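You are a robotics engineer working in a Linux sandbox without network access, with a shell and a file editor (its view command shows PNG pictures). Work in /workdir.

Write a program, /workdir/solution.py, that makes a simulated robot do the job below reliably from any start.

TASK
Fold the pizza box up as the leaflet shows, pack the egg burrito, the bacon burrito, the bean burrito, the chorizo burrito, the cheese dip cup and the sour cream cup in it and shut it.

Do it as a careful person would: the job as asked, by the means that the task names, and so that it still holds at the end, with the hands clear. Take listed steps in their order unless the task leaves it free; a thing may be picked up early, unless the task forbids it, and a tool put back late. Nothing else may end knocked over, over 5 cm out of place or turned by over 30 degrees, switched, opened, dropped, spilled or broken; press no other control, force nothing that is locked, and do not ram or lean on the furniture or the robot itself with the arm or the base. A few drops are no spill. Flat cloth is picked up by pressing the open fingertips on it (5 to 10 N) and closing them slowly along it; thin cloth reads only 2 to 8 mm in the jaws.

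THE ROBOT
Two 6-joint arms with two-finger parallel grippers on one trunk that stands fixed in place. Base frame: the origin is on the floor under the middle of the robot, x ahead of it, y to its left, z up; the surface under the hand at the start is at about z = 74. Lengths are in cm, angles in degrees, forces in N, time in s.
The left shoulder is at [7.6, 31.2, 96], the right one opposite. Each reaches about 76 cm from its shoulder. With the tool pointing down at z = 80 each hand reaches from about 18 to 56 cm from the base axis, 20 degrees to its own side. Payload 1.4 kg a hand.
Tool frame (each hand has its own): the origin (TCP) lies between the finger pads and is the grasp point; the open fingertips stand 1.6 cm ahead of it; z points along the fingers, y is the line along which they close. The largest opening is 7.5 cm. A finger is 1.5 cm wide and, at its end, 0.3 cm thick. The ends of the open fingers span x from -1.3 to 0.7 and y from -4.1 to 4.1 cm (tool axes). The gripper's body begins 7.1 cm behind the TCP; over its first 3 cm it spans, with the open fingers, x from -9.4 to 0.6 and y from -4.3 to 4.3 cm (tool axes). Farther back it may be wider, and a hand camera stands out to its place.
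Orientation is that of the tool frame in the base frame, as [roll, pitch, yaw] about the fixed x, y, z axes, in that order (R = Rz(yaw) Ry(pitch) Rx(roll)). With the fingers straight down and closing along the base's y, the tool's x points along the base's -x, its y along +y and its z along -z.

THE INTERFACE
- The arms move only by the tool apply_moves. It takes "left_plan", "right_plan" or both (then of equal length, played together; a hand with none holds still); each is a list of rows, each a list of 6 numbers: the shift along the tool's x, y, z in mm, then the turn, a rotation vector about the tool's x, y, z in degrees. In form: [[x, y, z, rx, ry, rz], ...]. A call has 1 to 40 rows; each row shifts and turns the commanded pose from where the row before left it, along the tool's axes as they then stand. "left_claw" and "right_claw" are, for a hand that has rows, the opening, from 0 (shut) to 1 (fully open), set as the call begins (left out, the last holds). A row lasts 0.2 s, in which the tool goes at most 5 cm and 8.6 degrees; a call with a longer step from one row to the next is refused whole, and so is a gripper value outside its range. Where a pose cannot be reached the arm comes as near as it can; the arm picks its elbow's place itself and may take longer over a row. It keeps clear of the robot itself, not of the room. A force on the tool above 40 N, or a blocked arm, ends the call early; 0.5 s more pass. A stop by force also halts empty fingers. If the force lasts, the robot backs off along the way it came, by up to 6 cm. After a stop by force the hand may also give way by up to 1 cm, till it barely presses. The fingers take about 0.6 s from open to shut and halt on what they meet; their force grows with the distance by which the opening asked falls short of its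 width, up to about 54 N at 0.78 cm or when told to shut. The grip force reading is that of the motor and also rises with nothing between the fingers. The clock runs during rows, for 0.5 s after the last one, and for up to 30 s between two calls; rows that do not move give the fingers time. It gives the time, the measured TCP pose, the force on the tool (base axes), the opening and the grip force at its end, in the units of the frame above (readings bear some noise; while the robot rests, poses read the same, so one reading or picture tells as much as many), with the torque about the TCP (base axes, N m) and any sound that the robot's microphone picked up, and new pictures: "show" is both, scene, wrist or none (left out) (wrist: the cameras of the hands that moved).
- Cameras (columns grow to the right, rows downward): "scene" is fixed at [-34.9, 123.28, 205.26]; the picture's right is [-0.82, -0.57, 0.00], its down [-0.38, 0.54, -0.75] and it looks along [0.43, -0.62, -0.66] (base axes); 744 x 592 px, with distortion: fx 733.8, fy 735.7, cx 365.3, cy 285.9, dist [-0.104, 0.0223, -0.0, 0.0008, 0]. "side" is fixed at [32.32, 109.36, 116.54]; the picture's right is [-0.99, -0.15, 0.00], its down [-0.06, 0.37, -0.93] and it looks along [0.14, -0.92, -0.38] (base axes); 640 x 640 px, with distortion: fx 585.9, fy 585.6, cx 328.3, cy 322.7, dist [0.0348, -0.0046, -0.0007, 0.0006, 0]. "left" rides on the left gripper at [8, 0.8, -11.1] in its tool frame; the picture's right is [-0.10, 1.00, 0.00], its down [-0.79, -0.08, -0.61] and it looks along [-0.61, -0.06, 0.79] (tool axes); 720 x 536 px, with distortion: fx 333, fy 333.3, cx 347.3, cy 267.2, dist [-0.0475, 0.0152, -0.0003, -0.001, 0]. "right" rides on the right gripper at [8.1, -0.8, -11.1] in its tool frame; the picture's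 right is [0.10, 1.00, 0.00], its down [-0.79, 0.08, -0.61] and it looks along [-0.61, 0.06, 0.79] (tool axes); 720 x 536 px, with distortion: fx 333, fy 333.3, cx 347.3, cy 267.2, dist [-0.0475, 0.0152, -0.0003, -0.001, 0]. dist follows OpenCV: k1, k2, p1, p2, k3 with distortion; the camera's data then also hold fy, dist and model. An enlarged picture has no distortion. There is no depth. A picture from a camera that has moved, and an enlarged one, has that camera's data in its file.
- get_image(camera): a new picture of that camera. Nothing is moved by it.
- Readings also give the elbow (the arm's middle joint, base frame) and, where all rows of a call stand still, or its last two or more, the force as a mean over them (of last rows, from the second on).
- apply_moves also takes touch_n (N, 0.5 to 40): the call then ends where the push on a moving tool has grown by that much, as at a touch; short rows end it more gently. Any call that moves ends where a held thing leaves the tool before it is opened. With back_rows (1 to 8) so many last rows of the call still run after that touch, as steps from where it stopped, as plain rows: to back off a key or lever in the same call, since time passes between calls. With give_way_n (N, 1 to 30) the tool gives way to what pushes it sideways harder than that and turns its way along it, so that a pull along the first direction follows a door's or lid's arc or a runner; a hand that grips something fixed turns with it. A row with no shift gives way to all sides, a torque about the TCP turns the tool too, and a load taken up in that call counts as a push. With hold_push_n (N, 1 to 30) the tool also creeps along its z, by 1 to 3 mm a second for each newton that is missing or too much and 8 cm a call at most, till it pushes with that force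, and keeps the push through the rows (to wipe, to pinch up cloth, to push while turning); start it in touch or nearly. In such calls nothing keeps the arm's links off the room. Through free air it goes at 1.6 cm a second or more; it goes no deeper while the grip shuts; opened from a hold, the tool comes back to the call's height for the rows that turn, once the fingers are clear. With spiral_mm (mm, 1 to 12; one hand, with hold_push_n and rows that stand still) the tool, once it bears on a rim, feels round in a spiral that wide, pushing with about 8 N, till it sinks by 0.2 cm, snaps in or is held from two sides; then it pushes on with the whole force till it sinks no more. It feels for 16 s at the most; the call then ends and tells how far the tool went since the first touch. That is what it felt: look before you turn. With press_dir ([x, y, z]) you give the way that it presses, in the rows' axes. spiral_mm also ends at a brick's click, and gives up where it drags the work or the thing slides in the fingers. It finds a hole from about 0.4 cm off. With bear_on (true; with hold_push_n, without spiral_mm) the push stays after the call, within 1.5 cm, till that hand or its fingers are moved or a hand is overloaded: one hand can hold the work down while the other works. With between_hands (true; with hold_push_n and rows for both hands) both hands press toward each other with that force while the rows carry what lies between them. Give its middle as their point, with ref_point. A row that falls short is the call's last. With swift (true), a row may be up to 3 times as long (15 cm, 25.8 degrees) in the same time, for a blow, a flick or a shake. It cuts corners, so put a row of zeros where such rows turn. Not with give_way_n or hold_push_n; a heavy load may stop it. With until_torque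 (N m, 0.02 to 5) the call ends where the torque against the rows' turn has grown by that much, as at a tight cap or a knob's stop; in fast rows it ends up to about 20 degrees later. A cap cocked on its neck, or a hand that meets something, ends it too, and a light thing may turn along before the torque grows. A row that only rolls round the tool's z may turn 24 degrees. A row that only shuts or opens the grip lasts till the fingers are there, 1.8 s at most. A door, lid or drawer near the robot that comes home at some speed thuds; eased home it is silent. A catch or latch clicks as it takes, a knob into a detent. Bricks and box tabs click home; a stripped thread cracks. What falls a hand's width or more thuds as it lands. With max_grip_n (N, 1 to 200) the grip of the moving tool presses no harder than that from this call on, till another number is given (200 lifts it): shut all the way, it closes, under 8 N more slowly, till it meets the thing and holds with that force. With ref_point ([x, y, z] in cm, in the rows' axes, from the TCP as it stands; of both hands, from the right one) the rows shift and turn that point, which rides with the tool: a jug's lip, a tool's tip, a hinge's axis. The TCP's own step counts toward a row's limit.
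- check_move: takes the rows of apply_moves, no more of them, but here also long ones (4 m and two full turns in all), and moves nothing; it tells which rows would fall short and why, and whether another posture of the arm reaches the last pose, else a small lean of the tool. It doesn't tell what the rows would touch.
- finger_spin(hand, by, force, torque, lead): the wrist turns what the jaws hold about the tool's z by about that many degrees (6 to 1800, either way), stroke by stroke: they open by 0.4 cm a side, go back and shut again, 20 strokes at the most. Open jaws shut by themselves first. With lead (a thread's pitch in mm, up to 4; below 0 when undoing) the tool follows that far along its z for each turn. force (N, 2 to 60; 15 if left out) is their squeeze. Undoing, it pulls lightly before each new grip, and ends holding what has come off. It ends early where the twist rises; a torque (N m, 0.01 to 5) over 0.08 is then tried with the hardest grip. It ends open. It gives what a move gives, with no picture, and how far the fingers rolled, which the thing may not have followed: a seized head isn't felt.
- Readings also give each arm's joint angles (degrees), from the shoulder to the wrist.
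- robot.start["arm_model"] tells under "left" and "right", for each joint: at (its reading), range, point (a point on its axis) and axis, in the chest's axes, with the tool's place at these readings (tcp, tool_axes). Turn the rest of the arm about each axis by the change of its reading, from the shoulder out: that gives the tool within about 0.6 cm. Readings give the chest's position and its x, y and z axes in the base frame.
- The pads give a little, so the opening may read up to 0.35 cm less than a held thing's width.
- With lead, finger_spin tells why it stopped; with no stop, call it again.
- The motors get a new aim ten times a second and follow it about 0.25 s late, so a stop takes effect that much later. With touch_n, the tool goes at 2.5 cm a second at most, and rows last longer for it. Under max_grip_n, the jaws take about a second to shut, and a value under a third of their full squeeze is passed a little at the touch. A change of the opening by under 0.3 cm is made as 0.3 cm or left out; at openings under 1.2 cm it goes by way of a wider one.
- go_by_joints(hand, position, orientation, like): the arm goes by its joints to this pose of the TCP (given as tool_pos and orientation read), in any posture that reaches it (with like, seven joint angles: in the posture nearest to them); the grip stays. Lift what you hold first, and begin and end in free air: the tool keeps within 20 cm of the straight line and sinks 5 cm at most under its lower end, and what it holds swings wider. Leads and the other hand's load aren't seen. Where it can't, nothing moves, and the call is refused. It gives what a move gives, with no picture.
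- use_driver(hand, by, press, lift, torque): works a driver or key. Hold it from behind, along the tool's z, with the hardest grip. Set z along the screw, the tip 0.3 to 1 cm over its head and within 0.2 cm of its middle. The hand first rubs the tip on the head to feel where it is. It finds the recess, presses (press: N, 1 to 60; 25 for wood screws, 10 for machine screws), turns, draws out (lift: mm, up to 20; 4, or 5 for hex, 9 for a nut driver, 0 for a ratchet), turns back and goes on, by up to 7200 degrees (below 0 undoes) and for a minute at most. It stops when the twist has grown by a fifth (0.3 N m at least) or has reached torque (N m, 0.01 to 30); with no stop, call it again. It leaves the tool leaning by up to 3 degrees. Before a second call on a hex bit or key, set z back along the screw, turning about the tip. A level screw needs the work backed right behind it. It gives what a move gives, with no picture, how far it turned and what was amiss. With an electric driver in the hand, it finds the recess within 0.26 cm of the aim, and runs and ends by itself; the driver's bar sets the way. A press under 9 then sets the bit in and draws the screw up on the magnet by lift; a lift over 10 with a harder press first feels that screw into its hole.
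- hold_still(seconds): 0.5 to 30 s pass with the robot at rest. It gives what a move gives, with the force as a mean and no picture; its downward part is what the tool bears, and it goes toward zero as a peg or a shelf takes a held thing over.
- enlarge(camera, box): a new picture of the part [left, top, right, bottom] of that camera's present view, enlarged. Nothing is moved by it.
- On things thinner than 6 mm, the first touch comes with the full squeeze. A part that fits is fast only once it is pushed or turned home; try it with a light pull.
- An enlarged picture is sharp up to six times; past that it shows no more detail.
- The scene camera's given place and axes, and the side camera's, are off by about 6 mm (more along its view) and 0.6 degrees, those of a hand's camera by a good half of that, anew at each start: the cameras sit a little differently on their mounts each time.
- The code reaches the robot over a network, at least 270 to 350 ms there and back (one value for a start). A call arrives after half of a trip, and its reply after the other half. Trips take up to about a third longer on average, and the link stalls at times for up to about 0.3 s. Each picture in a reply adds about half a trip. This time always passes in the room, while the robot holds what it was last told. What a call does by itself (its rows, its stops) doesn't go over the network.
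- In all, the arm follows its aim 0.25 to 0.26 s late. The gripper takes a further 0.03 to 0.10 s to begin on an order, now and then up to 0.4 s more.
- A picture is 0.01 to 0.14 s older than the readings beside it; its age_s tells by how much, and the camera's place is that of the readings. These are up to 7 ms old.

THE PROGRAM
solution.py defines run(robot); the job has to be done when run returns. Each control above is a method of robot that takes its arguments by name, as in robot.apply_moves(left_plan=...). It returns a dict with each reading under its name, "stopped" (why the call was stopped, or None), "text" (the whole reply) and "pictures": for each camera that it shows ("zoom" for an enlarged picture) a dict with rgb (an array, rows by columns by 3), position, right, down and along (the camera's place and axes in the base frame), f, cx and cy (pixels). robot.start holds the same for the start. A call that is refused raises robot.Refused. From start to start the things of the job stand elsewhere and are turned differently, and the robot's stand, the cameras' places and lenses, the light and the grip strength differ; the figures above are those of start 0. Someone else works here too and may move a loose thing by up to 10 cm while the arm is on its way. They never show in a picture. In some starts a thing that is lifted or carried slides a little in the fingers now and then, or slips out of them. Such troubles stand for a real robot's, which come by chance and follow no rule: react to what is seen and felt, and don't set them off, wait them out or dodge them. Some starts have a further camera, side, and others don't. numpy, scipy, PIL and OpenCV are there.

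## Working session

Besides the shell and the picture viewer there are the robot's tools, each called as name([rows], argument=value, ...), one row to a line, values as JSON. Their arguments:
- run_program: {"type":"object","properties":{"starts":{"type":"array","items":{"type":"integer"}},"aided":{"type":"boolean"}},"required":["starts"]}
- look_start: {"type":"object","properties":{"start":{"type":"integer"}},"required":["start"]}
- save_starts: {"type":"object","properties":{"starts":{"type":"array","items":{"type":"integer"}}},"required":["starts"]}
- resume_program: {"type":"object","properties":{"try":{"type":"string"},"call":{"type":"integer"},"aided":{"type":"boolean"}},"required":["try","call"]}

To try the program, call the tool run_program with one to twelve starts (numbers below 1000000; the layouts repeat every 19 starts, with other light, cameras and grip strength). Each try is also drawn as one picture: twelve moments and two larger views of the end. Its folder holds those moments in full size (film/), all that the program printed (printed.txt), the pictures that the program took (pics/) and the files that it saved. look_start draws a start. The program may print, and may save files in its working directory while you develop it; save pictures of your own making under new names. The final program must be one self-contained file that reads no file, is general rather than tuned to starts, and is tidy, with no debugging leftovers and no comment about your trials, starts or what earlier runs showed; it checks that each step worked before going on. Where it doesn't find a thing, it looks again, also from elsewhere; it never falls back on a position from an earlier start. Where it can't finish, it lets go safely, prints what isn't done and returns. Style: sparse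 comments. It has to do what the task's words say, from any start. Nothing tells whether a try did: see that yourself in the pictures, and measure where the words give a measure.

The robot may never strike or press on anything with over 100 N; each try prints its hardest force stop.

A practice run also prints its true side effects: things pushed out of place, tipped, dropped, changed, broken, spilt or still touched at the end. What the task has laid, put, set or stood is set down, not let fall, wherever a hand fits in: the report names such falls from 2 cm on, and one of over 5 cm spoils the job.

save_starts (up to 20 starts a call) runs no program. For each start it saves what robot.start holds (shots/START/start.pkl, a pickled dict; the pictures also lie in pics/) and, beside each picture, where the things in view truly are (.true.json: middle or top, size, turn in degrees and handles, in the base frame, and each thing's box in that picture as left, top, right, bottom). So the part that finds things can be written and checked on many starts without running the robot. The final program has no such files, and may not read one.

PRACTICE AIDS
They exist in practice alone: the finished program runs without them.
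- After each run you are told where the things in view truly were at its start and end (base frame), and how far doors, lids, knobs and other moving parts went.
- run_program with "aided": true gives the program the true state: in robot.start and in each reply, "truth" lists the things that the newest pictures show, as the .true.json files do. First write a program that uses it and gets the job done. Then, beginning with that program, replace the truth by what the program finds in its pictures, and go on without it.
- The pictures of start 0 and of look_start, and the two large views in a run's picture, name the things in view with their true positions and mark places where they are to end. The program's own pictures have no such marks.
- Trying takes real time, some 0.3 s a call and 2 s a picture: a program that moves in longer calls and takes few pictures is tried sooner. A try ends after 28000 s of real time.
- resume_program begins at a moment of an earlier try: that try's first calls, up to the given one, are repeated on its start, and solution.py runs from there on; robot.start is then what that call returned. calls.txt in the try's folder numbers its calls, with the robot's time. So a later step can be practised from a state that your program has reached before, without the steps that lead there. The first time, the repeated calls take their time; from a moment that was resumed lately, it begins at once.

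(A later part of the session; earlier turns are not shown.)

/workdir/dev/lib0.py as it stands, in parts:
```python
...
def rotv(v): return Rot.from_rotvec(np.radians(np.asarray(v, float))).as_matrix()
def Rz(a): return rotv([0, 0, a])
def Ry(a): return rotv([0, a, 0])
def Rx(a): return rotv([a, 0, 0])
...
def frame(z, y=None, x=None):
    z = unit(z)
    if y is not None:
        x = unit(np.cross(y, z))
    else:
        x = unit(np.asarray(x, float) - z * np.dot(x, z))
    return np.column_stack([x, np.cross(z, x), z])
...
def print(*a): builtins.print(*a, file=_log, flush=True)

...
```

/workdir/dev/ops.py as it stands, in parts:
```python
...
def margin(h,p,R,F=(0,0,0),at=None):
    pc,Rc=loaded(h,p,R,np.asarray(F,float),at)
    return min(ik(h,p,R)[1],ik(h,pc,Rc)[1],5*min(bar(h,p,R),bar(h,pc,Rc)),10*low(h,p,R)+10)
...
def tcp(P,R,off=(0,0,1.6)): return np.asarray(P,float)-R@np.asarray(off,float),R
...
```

```bash
mkdir -p /tmp/w && cd /tmp/w && cat > f1.py <<'E'
import sys; sys.path.insert(0,'/workdir/dev')
from ops import *
from builtins import print
def lid(c,yaw,i):
    B=Rz(yaw); L=B@Rx(i); O=np.array([*c,74.15])+B@[0,10.66,0]+L@[0,5.5,0]; return O,L
def wing(c,yaw,i,su,be,sx,A=(0,30,60,90,125),h='left'):
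    O,L=lid(c,yaw,i); u,s,n=L.T; m=99
    for a in A:
        T=rotv(-s*su*a); e=u*su; z=-s*np.cos(np.radians(be))-e*np.sin(np.radians(be))
        R=T@frame(z,x=e*sx); p=O+u*su*9.7+s*17.3+T@e*2.8; m=min(m,margin(h,p,R))
    return m
def squeeze(c,yaw,i,su,be,h='left'):
    O,L=lid(c,yaw,i); u,s,n=L.T; e=u*su; z=-s*np.cos(np.radians(be))-e*np.sin(np.radians(be)); R=frame(z,x=-e)
    return min(margin(h,O+e*x+s*17.8+n*1.2,R) for x in (7.5,13))
def flap(c,yaw,i,h='left'):
    O,L=lid(c,yaw,i); u,s,n=L.T
    return max(min(margin(h,O+s*20.3+u*uu+rotv(u*a)@s*3,rotv(u*a)@frame(-s,y=n*sg)@Ry(l)) for a in (0,50,105)) for sg in (1,-1) for l in (-30,0,30) for uu in (-4,0))
for c,yaw in (((40,-3),0),((40,-10),0),((37,-10),0),((37,-3),0),((40,-3),15),((40,-10),15),((40,-10),-12),((40,5),0)):
    print(c,yaw)
    for i in (25,35,45,55,70,90):
        o=[max((round(wing(c,yaw,i,su,be,sx)),be,sx) for be in (-15,0,15) for sx in (1,-1)) for su in (-1,1)]
        print('  ',i,'roll',o,'sq',[round(squeeze(c,yaw,i,su,12)) for su in (-1,1)],'flap',round(flap(c,yaw,i)),'lift',round(max(wing(c,yaw,i,-1,be,sx,(0,)) for be in (0,) for sx in (1,-1))))
E
python3 f1.py
```

```text
(40, -3) 0
   25 roll [(1, -15, 1), (-25, 0, 1)] sq [-15, -34] flap 19 lift 0
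   35 roll [(9, -15, 1), (-23, 0, -1)] sq [-36, -28] flap 29 lift -1
   45 roll [(15, -15, 1), (-10, 0, -1)] sq [-56, -24] flap 24 lift 20
   55 roll [(-3, 0, 1), (-9, 0, -1)] sq [-50, -23] flap 1 lift 31
   70 roll [(-22, 15, -1), (3, -15, -1)] sq [-29, -30] flap -35 lift 27
   90 roll [(-9, 0, -1), (-18, -15, -1)] sq [-11, -48] flap -81 lift 13
(40, -10) 0
   25 roll [(13, -15, 1), (-20, 15, 1)] sq [-51, -26] flap 22 lift -4
   35 roll [(3, -15, 1), (-6, 0, -1)] sq [-57, -19] flap 32 lift -1
   45 roll [(-8, 15, 1), (4, 0, -1)] sq [-39, -19] flap 8 lift 20
   55 roll [(-21, 15, -1), (1, -15, -1)] sq [-28, -23] flap -24 lift 39
   70 roll [(-8, 15, -1), (5, -15, -1)] sq [-16, -35] flap -47 lift 31
   90 roll [(-3, 0, -1), (-23, -15, -1)] sq [-4, -60] flap -84 lift 8
(37, -10) 0
   25 roll [(-2, -15, 1), (-19, 15, 1)] sq [-44, -25] flap 20 lift -12
   35 roll [(0, -15, 1), (-6, 0, -1)] sq [-61, -20] flap 20 lift -5
   45 roll [(-9, 15, 1), (5, 0, -1)] sq [-37, -17] flap 6 lift 18
   55 roll [(-14, 15, -1), (10, 0, -1)] sq [-25, -16] flap -24 lift 35
   70 roll [(-1, 15, -1), (12, -15, -1)] sq [-11, -24] flap -45 lift 32
   90 roll [(2, 0, -1), (-15, -15, -1)] sq [0, -50] flap -85 lift 11
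(37, -3) 0
   25 roll [(-2, -15, 1), (-23, 15, 1)] sq [-18, -34] flap 20 lift -8
   35 roll [(0, -15, 1), (-24, 15, 1)] sq [-29, -27] flap 20 lift -5
   45 roll [(11, 0, 1), (-10, 0, -1)] sq [-53, -23] flap 24 lift 18
   55 roll [(-1, -15, 1), (2, 0, -1)] sq [-49, -21] flap -3 lift 31
   70 roll [(-15, 15, -1), (7, -15, -1)] sq [-25, -20] flap -33 lift 28
   90 roll [(-4, 0, -1), (-11, -15, -1)] sq [-6, -38] flap -83 lift 14
(40, -3) 15
   25 roll [(-13, 0, 1), (-6, 15, -1)] sq [-27, -2] flap -2 lift -12
   35 roll [(-8, 0, 1), (2, 15, -1)] sq [-55, 6] flap -2 lift -5
   45 roll [(-8, 15, -1), (10, 0, -1)] sq [-25, 8] flap -2 lift 8
   55 roll [(1, 15, -1), (20, 0, -1)] sq [-9, 5] flap -19 lift 18
   70 roll [(16, 15, -1), (23, -15, -1)] sq [3, -18] flap -44 lift 26
   90 roll [(7, 0, -1), (-3, -15, -1)] sq [12, -30] flap -89 lift 14
(40, -10) 15
   25 roll [(-13, 0, 1), (14, 15, -1)] sq [-181, 19] flap -2 lift -12
   35 roll [(-12, 0, -1), (19, 15, -1)] sq [-8, 23] flap -6 lift -5
   45 roll [(-8, 15, -1), (26, 0, -1)] sq [-8, 21] flap -10 lift 8
   55 roll [(5, 0, -1), (33, 0, -1)] sq [6, 13] flap -29 lift 18
   70 roll [(15, 0, -1), (28, -15, -1)] sq [13, -14] flap -60 lift 26
   90 roll [(4, -15, -1), (-12, -15, -1)] sq [12, -40] flap -90 lift 11
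(40, -10) -12
   25 roll [(14, 15, 1), (-28, 0, 1)] sq [-27, -61] flap 20 lift 13
   35 roll [(22, 0, 1), (-32, 15, 1)] sq [-44, -55] flap 30 lift 22
   45 roll [(12, 0, 1), (-29, -15, -1)] sq [-59, -52] flap 24 lift 26
   55 roll [(-2, 0, 1), (-22, -15, -1)] sq [-53, -52] flap 15 lift 27
   70 roll [(-20, 0, 1), (-17, -15, -1)] sq [-38, -58] flap -38 lift 23
   90 roll [(-21, 0, -1), (-33, -15, -1)] sq [-22, -74] flap -72 lift 8
(40, 5) 0
   25 roll [(-4, 0, 1), (-31, 0, 1)] sq [-8, -42] flap 21 lift 2
   35 roll [(-1, 0, 1), (-25, 0, 1)] sq [-11, -35] flap 28 lift -1
   45 roll [(16, 0, 1), (-26, 0, -1)] sq [-27, -30] flap 25 lift 16
   55 roll [(19, 0, 1), (-15, 0, -1)] sq [-46, -27] flap 16 lift 20
   70 roll [(-2, -15, 1), (-7, -15, -1)] sq [-51, -28] flap -32 lift 21
   90 roll [(-15, 15, -1), (-11, -15, -1)] sq [-23, -39] flap -88 lift 15
```

```bash
cd /tmp/w && cat > f2.py <<'E'
import sys; sys.path.insert(0,'/workdir/dev')
from ops import *
from builtins import print
def stance(B,el,az,sg):
    z=B@Rz(az)@[0,-np.cos(np.radians(el)),-np.sin(np.radians(el))]; x=B@Rz(az)@[sg,0,0]; R=frame(z,x=x)
    return R,(0,-3.5*np.sign(R[2,1]),1.6)
for c,yaw in (((40,-3),0),((40,-10),0),((37,-10),0),((37,-3),0),((40,-3),15),((40,-10),-12),((40,5),0),((37,5),-8)):
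    B=Rz(yaw); W=lambda u,v,z:np.array([*c,74])+B@[u,v,z]; o=[]
    for name,pts in (('near',[(-12.5,36,2),(-12.5,32,2),(-9.7,32,3.5),(-6,32,.7)]),('far',[(12.5,36,2),(12.5,32,2),(9.7,32,3.5),(6,32,.7)]),('flap',[(0,44,2),(0,36,3)]),('lid',[(0,44,2),(0,32,20),(0,20,16),(0,11,4)]),('shut',[(0,27,13),(0,11,21),(0,-3,14),(0,-4,6)])):
        r=[]
        for sg in (1,-1):
          q=[]
          for el in (40,50):
            for az in (-20,0,20,40):
                R,off=stance(B,el,az,sg); q.append((round(min(margin('left',*tcp(W(*p),R,off)) for p in pts)),el,az))
          r.append(max(q,key=lambda t:min(t[0],12)-abs(t[2])*.05))
        o.append(f'{name} {r}')
    print(c,yaw,' '.join(o).replace(', ',','))
E
python3 f2.py
```

```text
(40, -3) 0 near [(-7,40,-20),(14,40,-20)] far [(-19,40,-20),(19,40,20)] flap [(-5,40,-20),(19,50,0)] lid [(-52,50,0),(25,40,20)] shut [(-10,40,40),(23,40,0)]
(40, -10) 0 near [(-15,50,40),(14,40,-20)] far [(-13,40,40),(31,40,20)] flap [(-16,40,-20),(21,40,0)] lid [(-34,50,40),(13,40,0)] shut [(5,40,40),(27,40,0)]
(37, -10) 0 near [(-17,50,40),(-1,40,-20)] far [(-13,40,40),(15,40,0)] flap [(-14,40,-20),(25,40,0)] lid [(-37,50,40),(16,40,0)] shut [(7,40,40),(37,40,0)]
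(37, -3) 0 near [(-8,40,-20),(-1,40,-20)] far [(-15,40,-20),(29,40,20)] flap [(-3,40,-20),(22,50,0)] lid [(-51,50,0),(25,40,20)] shut [(-9,50,40),(26,40,0)]
(40, -3) 15 near [(-19,40,-20),(-12,40,0)] far [(-13,40,40),(34,40,0)] flap [(-11,40,-20),(6,40,-20)] lid [(-36,40,20),(5,50,-20)] shut [(14,50,40),(27,40,0)]
(40, -10) -12 near [(-10,40,-20),(27,40,0)] far [(-24,50,-20),(17,40,40)] flap [(-15,50,-20),(15,40,20)] lid [(-44,50,40),(15,40,20)] shut [(-11,40,40),(38,40,20)]
(40, 5) 0 near [(4,40,-20),(10,50,-20)] far [(-22,50,-20),(29,40,40)] flap [(-2,50,-20),(20,50,20)] lid [(-36,40,-20),(34,40,40)] shut [(-29,50,40),(15,50,0)]
(37, 5) -8 near [(6,40,-20),(15,50,-20)] far [(-22,40,0),(17,40,40)] flap [(-12,40,0),(23,40,40)] lid [(-35,40,-20),(23,40,40)] shut [(-40,50,40),(22,40,20)]
```

```bash
cd /workdir; ls; ls dev; wc -l dev/*.py; cat dev/lib0.py
```

```text
dev
log.txt
pics
runs
shots
solution.py
start0
__pycache__
chk.py
dry.py
fitc.py
fitk.py
kin.py
lg.sh
lib0.py
log.txt
mont.py
ops.py
rect.py
top.py
   10 dev/chk.py
   34 dev/dry.py
   50 dev/fitc.py
   18 dev/fitk.py
   22 dev/kin.py
  211 dev/lib0.py
   14 dev/mont.py
  282 dev/ops.py
   14 dev/rect.py
   20 dev/top.py
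  675 total
import numpy as np, pickle, math
from scipy.spatial.transform import Rotation as Rot

def rotv(v): return Rot.from_rotvec(np.radians(np.asarray(v, float))).as_matrix()
def Rz(a): return rotv([0, 0, a])
def Ry(a): return rotv([0, a, 0])
def Rx(a): return rotv([a, 0, 0])
def unit(v):
    v = np.asarray(v, float); return v / np.linalg.norm(v)
def frame(z, y=None, x=None):
    z = unit(z)
    if y is not None:
        x = unit(np.cross(y, z))
    else:
        x = unit(np.asarray(x, float) - z * np.dot(x, z))
    return np.column_stack([x, np.cross(z, x), z])
DOWN = np.diag([-1., 1, -1])
LO = np.array([-148, -88, 2, -88, 2, -118.]); HI = np.array([173, 118, 175, 88, 178, 118.])
def ik(side, p, R):
    sg = 1 if side == 'left' else -1
    w = np.asarray(p) - 4.4 * R[:, 0] - 16.63 * R[:, 2]
    d = w[:2] - [6, 30 * sg]
    az = math.atan2(d[1], d[0])
    Rl = Rz(-math.degrees(az)) @ R
    z = Rl[:, 2]
    yaw = math.asin(np.clip(z[1], -1, 1))
    pitch = math.atan2(-z[2], z[0])
    R0 = Ry(math.degrees(pitch)) @ Rz(math.degrees(yaw)) @ np.array([[0, 0, 1.], [0, 1, 0], [-1, 0, 0]])
    E = R0.T @ Rl
    roll = math.atan2(E[1, 0], E[0, 0])
    r = np.hypot(*d) - 2 - 7.4 * math.cos(pitch); h = w[2] - 96 + 7.4 * math.sin(pitch)
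    L1, L2 = 26.4, math.hypot(24.5, 6); D = math.hypot(r, h)
    slack = L1 + L2 - D
    c = np.clip((L1 ** 2 + D ** 2 - L2 ** 2) / (2 * L1 * D), -1, 1)
    a1 = math.atan2(h, r) + math.acos(c)
    e = np.array([L1 * math.cos(a1), L1 * math.sin(a1)])
    a2 = math.atan2(h - e[1], r - e[0]) - math.atan2(6, 24.5)
    q2 = 90 - math.degrees(a1); q4 = 90 - math.degrees(a2) - q2
    q5 = math.degrees(pitch) + math.degrees(a2)
    q = np.array([-sg * math.degrees(az), q2, q4, q5, 90 + sg * math.degrees(yaw), -sg * math.degrees(roll)])
    return q, min(slack * 4, (q - LO).min(), (HI - q).min())


NOM = []; DRAG = np.array([.25, .8, .55, .55, .5, .4])
KJ = np.array([80, 80, 80, 10, 10, 10.])
def fk(side, q):
    sg = 1 if side == 'left' else -1
    R = Rz(-sg * q[0]); p = np.array([6, 30. * sg, 96]) + R @ [2, 0, 0]
    J = [(np.array([6, 30. * sg, 96]), np.array([0, 0, -sg])), (p, R[:, 1])]
    R = R @ Ry(q[1]); p = p + R @ [0, 0, 26.4]; J.append((p, R[:, 1]))
    R = R @ Ry(q[2] - 90); p = p + R @ [24.5, 0, 6]; J.append((p, R[:, 1]))
    R = R @ Ry(q[3]); p = p + R @ [7.4, 0, 0]; J.append((p, sg * R[:, 2]))
    R = R @ Rz(sg * (q[4] - 90)) @ np.array([[0, 0, 1.], [0, 1, 0], [-1, 0, 0]]); J.append((p, -sg * R[:, 2]))
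    R = R @ Rz(-sg * q[5])
    return p + R @ [4.4, 0, 16.63], R, J
def loaded(side, p, R, F, at=None):
    """the command under which the tool stays at p, R while it pushes with F at the point at"""
    q, _ = ik(side, p, R); J = fk(side, q)[2]; at = p if at is None else at
    tau = np.array([np.dot(np.cross(a, (at - o) / 100), F) for o, a in J])
    o = fk(side, q + np.degrees(tau / KJ))[:2]; NOM.append((o[0], p, R)); del NOM[:-200]
    return o
def tip(side, P, R, F=(0, 0, 0), n=None, off=(0, 0, 1.6)):
    P = np.asarray(P, float)
    w = loaded(side, P - R @ np.asarray(off, float), R, np.asarray(F, float), P)
    return (*w, n) if n else w
DATA = []; FROM = []; CHECK = []
class Bot:
    def __init__(s, robot):
        s.r = robot; s.last = robot.start; s.cmd = {}; s.n = 0; s.least = 3; s.cams = dict(robot.start.get('pictures') or {})
        for h in ('left', 'right'): s.cmd[h] = s.meas(h)
        s.sent = dict(s.cmd); s.slip = {h: np.zeros(6) for h in s.cmd}
        s.truth = {t['name']: t for t in robot.start.get('truth', [])}
        if robot.start['t'] > 0:
            import glob
            for f in sorted(glob.glob('/workdir/runs/*/data.pkl')):
                if f.split('/')[-2][:3] not in FROM: continue
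                D = pickle.load(open(f, 'rb'))
                for h in s.cmd:
                    c = [d for d in D if d[0] == h and (d[10] <= robot.start['t'] + .01 if len(d) > 10 else np.linalg.norm(d[1] - s.meas(h)[0]) < 1.)]
                    if c and len(c[0]) <= 10: c = sorted(c, key=lambda d: -np.linalg.norm(d[1] - s.meas(h)[0]))
                    if c: d = c[-1]; s.cmd[h] = (d[3], d[4]); s.sent[h], s.slip[h] = d[8:10]
            print('resumed', [np.round(s.cmd[h][0] - s.meas(h)[0], 1) for h in s.cmd])
    def meas(s, h):
        return np.array(s.last[h + '_tool_pos']), Rot.from_euler('xyz', s.last[h + '_orientation'], degrees=True).as_matrix()
    def rows(s, h, way, v, w):
        p, R = s.cmd[h]; out = []
        for (p1, R1, *k) in way:
            p1 = np.asarray(p1, float)
            rv = Rot.from_matrix(R.T @ R1).as_rotvec()
            n = k[0] if k else max(1, math.ceil(max(np.linalg.norm(p1 - p) / v, np.degrees(np.linalg.norm(rv)) / w)))
            n = max(n, math.ceil(np.linalg.norm(p1 - p) / 3.4), math.ceil(np.degrees(np.linalg.norm(rv)) / 6.5))
            for i in range(1, n + 1):
                out.append((p + (p1 - p) * i / n, R @ Rot.from_rotvec(rv * i / n).as_matrix()))
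            p, R = p1, R1
        return out
    def go(s, left=None, right=None, v=3.0, w=7.0, lc=None, rc=None, show=None, tag='', **kw):
        P = {h: s.rows(h, way, v, w) for h, way in (('left', left), ('right', right)) if way is not None}
        n = max(len(x) for x in P.values())
        for h in P:
            m = min((ik(h, p, R) for p, R in P[h]), key=lambda t: t[1])
            if m[1] < 0: raise RuntimeError(f'REACH {h} {np.round(m[0])} {m[1]:.1f} {tag}')
        for h in P: P[h] += [P[h][-1]] * (n - len(P[h]))
        for i in range(n):
            at = {h: P[h][i] if h in P else s.cmd[h] for h in ('left', 'right')}
            g = min(gap(at['left'], at['right']), *(bar(h, *at[h]) for h in P))
            if g < s.least - .5: s.least = g; print(f'   gap {g:.1f} arms {gap(at["left"], at["right"]):.1f} at #{s.n + 1} {tag} row {i}', [np.round(at[h][0]) for h in P])
        for i in range(0, n, 40):
            a = dict(kw)
            for h in P:
                p, R = s.sent[h]; rows = []; q0 = ik(h, *s.cmd[h])[0]
                for o in P[h][i:i + 40]:
                    q = ik(h, *o)[0]; s.slip[h] = np.clip(s.slip[h] + np.clip((q - q0) / .3, -1, 1), -1, 1); q0 = q
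                    p1, R1 = fk(h, q + s.slip[h] * DRAG)[:2]; NOM.append((p1, *next((n[1:] for n in NOM[::-1] if np.linalg.norm(n[0] - o[0]) < 1e-6), o)))
                    rows.append([*(R.T @ (p1 - p) * 10), *np.degrees(Rot.from_matrix(R.T @ R1).as_rotvec())]); p, R = p1, R1
                a[h + '_plan'] = [[round(float(x), 4) for x in r] for r in rows]; s.cmd[h] = o; s.sent[h] = (p, R)
                c = lc if h == 'left' else rc
                if c is not None: a[h + '_claw'] = c
            if show and i + 40 >= n: a['show'] = show
            if CHECK: builtins.print('CHECK', s.r.check_move(**{k: x for k, x in a.items() if k.endswith('plan')})['text'], file=_txt)
            s.take(s.r.apply_moves(**a))
            if 'out of reach' in s.last['text']: raise RuntimeError('SHORT ' + tag)
            if 'now the measured one' in s.last['text']:
                for h in P: s.cmd[h] = s.sent[h] = s.meas(h); s.slip[h] *= 0
            if s.last['stopped']: break
        s.report(P, tag)
        return s.last
    def take(s, r):
        s.n += 1; builtins.print('#', s.n, r.get('stopped'), r['text'], file=_txt, flush=True)
        if 'left_tool_pos' in r: s.last = r
        extra = [l for l in r['text'].split('\n') if l and not l.startswith(('left_', 'right_', 't:', 'chest', 'head', 'left joints', 'right joints', 'stops so far'))]
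        if extra and 'left_tool_pos' in r: print('   TXT', extra)
        for t in r.get('truth', []) or []: s.truth[t['name']] = t
        return r
    def report(s, hs, tag):
        for h in hs:
            p, R = s.meas(h); pc, Rc = s.cmd[h]
            DATA.append((h, p, R, pc, Rc, s.last[h + '_joint angles'], s.last[h + '_contact_force'], s.last[h + '_wrist_torque'], s.sent[h], s.slip[h].copy(), s.last['t'])); pickle.dump(DATA, open('data.pkl', 'wb'))
            print(f"#{s.n} {tag} {h[0]} p={np.round(p,1)} err={np.round(p-pc,1)} F={np.round(s.force(h)[:3],1)} w={s.last[h+'_gripper_width']} g={s.last[h+'_gripper_force']}")
    def force(s, h):
        p, R = s.meas(h); q, _ = ik(h, p, R); qc, _ = ik(h, *s.cmd[h]); at = p + 1.6 * R[:, 2]
        A = np.array([[*np.cross(a, (at - o) / 100), a @ R[:, 0]] for o, a in fk(h, q)[2]])
        w = 1 / np.array([.4, .7, 1., .1, .1, .07])
        A = np.vstack([A * w[:, None], [0, 0, 0, 1 / (.01 + .05 * s.last[h + '_gripper_width'])]])
        return np.linalg.lstsq(A, np.append(np.radians(qc - q) * KJ * w, 0), rcond=None)[0]
    def pic(s, cam): return s.take(s.r.get_image(camera=cam))['pictures'][cam]
    def zoom(s, cam, box): return s.take(s.r.enlarge(camera=cam, box=[int(x) for x in box]))['pictures']['zoom']
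    def zoom_at(s, cam, P, rad):
        if cam not in s.cams: s.cams[cam] = s.pic(cam)
        c = s.cams[cam]; d = np.asarray(P) - c['position']; z = d @ c['along']
        u = c['cx'] + c['f'] * (d @ c['right']) / z; v = c['cy'] + c['f'] * (d @ c['down']) / z; k = c['f'] * rad / z
        H, W = c['rgb'].shape[:2]
        return s.zoom(cam, [max(0, u - k), max(0, v - k * .8), min(W, u + k), min(H, v + k * .8)])
    def box(s):
        t = s.truth['pizza box']; c = np.array([*t['centre'][:2], 74.0]); R = Rz(t['yaw'])
        return (lambda u, v, z=0: c + R @ [u, v, z]), R
    def angles(s, k=0):
        print('   ', ' '.join(''.join(w[0] for w in n[10:].split()) + '=' + format(t['now'], f'.{k}f') for n, t in s.truth.items() if 'now' in t and abs(t['now']) > .9), s.truth['pizza box']['centre'], s.truth['pizza box']['yaw'], s.truth['pizza box']['tilt'])

def lean(az, tilt, roll=0):
    """tool leaning by tilt so that it points toward azimuth az; camera side toward az+180+roll"""
    return Rz(az) @ Ry(-tilt) @ Rz(roll) @ DOWN
import builtins
_log = open('log.txt', 'w'); _txt = open('text.txt', 'w')
def print(*a): builtins.print(*a, file=_log, flush=True)

def settle(b, h, p, R, tol=.15, n=4, **kw):
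    """bring the measured pose to p, R by correcting the command"""
    b.go(**{h: [(p, R)]}, **kw)
    for i in range(n):
        pm, Rm = b.meas(h); e = p - pm
        if np.linalg.norm(e) < tol: break
        pc, Rc = b.cmd[h]
        b.go(**{h: [(pc + e * .9, Rc, 2)]}, tag='fix')
def hold(b, h, P, R, F, off=(0, 0, 1.6)):
    off = np.asarray(off, float)
    b.go(**{h: [(P + [0, 0, 1.2] - R @ off, R)]})
    b.go(**{h: [(P + [0, 0, -1.2] - R @ off, R, 10)]})
    pm, Rm = b.meas(h)
    b.go(**{h: [(*loaded(h, pm, R, np.array([0, 0, -F]), pm + R @ off), 10)]}, tag='hold')
def az_of(h, P): return math.degrees(math.atan2(P[1] - (30 if h == 'left' else -30), P[0] - 6))

def best(h, p, Rs): return max(Rs, key=lambda R: ik(h, p, R)[1])
np.set_printoptions(suppress=True)

HAND = np.array([(0, y, 0, .8) for y in (-3.8, 3.8)] + [(x, y, -8, 1.6) for x in (-8.9, -4.4, -1.4) for y in (-5.7, 0, 5.7)] + [(-2, y, -4, 1.5) for y in (-4, 4)]
                + [(-4.4, 0, -12, 3.8), (-4.4, 0, -16.6, 3.6), (4, 0, -11.5, 1.2), (9.2, .8, -12, 2.5)])
def balls(h, p, R):
    sg = 1 if h == 'left' else -1; q = ik(h, p, R)[0]; J = fk(h, q)[2]
    Ru = Rz(-sg * q[0]) @ Ry(q[1]); Rf = Ru @ Ry(q[2] - 90); Rw = Rf @ Ry(q[3])
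    parts = [(p, R * [1, sg, 1], HAND), (J[3][0], Rw, np.array([(0, 0, 0, 4.2), (7.2, 0, 4.8, 4.2)])),
             (J[2][0], Rf, np.array([(0, 0, 0, 5.2), (3, 0, 6, 4.6)] + [(x, 0, 6, 4.8) for x in (8, 12, 16, 20)])),
             (J[2][0], Ru, np.array([(0, 0, z, 5) for z in (-5, -10, -15)]))]
    return np.vstack([o + L[:, :3] @ M.T for o, M, L in parts]), np.concatenate([L[:, 3] for o, M, L in parts])
def gap(l, r):
    A, ra = balls('left', *l); B, rb = balls('right', *r)
    return (np.linalg.norm(A[:, None] - B, axis=2) - ra[:, None] - rb).min()
def bar(h, p, R):
    c, r = balls(h, p, R); c, r = c[:19], r[:19]
    return (np.hypot(np.maximum(c[:, 0] - 16.6, 0), np.maximum(np.maximum(83.5 - c[:, 2], c[:, 2] - 92), 0)) - r).min()
up=np.array([0,0,1.])
def hover(h,p,R,z=12,a=20): return p+[0,0,z],Rz(az_of(h,p))@Ry(-a)@Rz(-az_of(h,p))@R

def push(b, h, P, R, F, tag='', tol=.35, Fmax=11, n=4, off=(0, 0, 1.6), it=3):
    """push the fingertip to P against a load along F, adding force while it lags"""
    F = np.asarray(F, float); d = unit(F); f = np.linalg.norm(F)
    for i in range(it):
        b.go(**{h: [tip(h, P, R, d * f, n=n if i == 0 else 2, off=off)]}, tag=tag)
        p, Rm = b.meas(h); lag = (P - p - Rm @ np.asarray(off)) @ d
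        if lag < tol or f >= Fmax: break
        f = min(Fmax, f + min(1.5, lag * 1.3))
    return f
```

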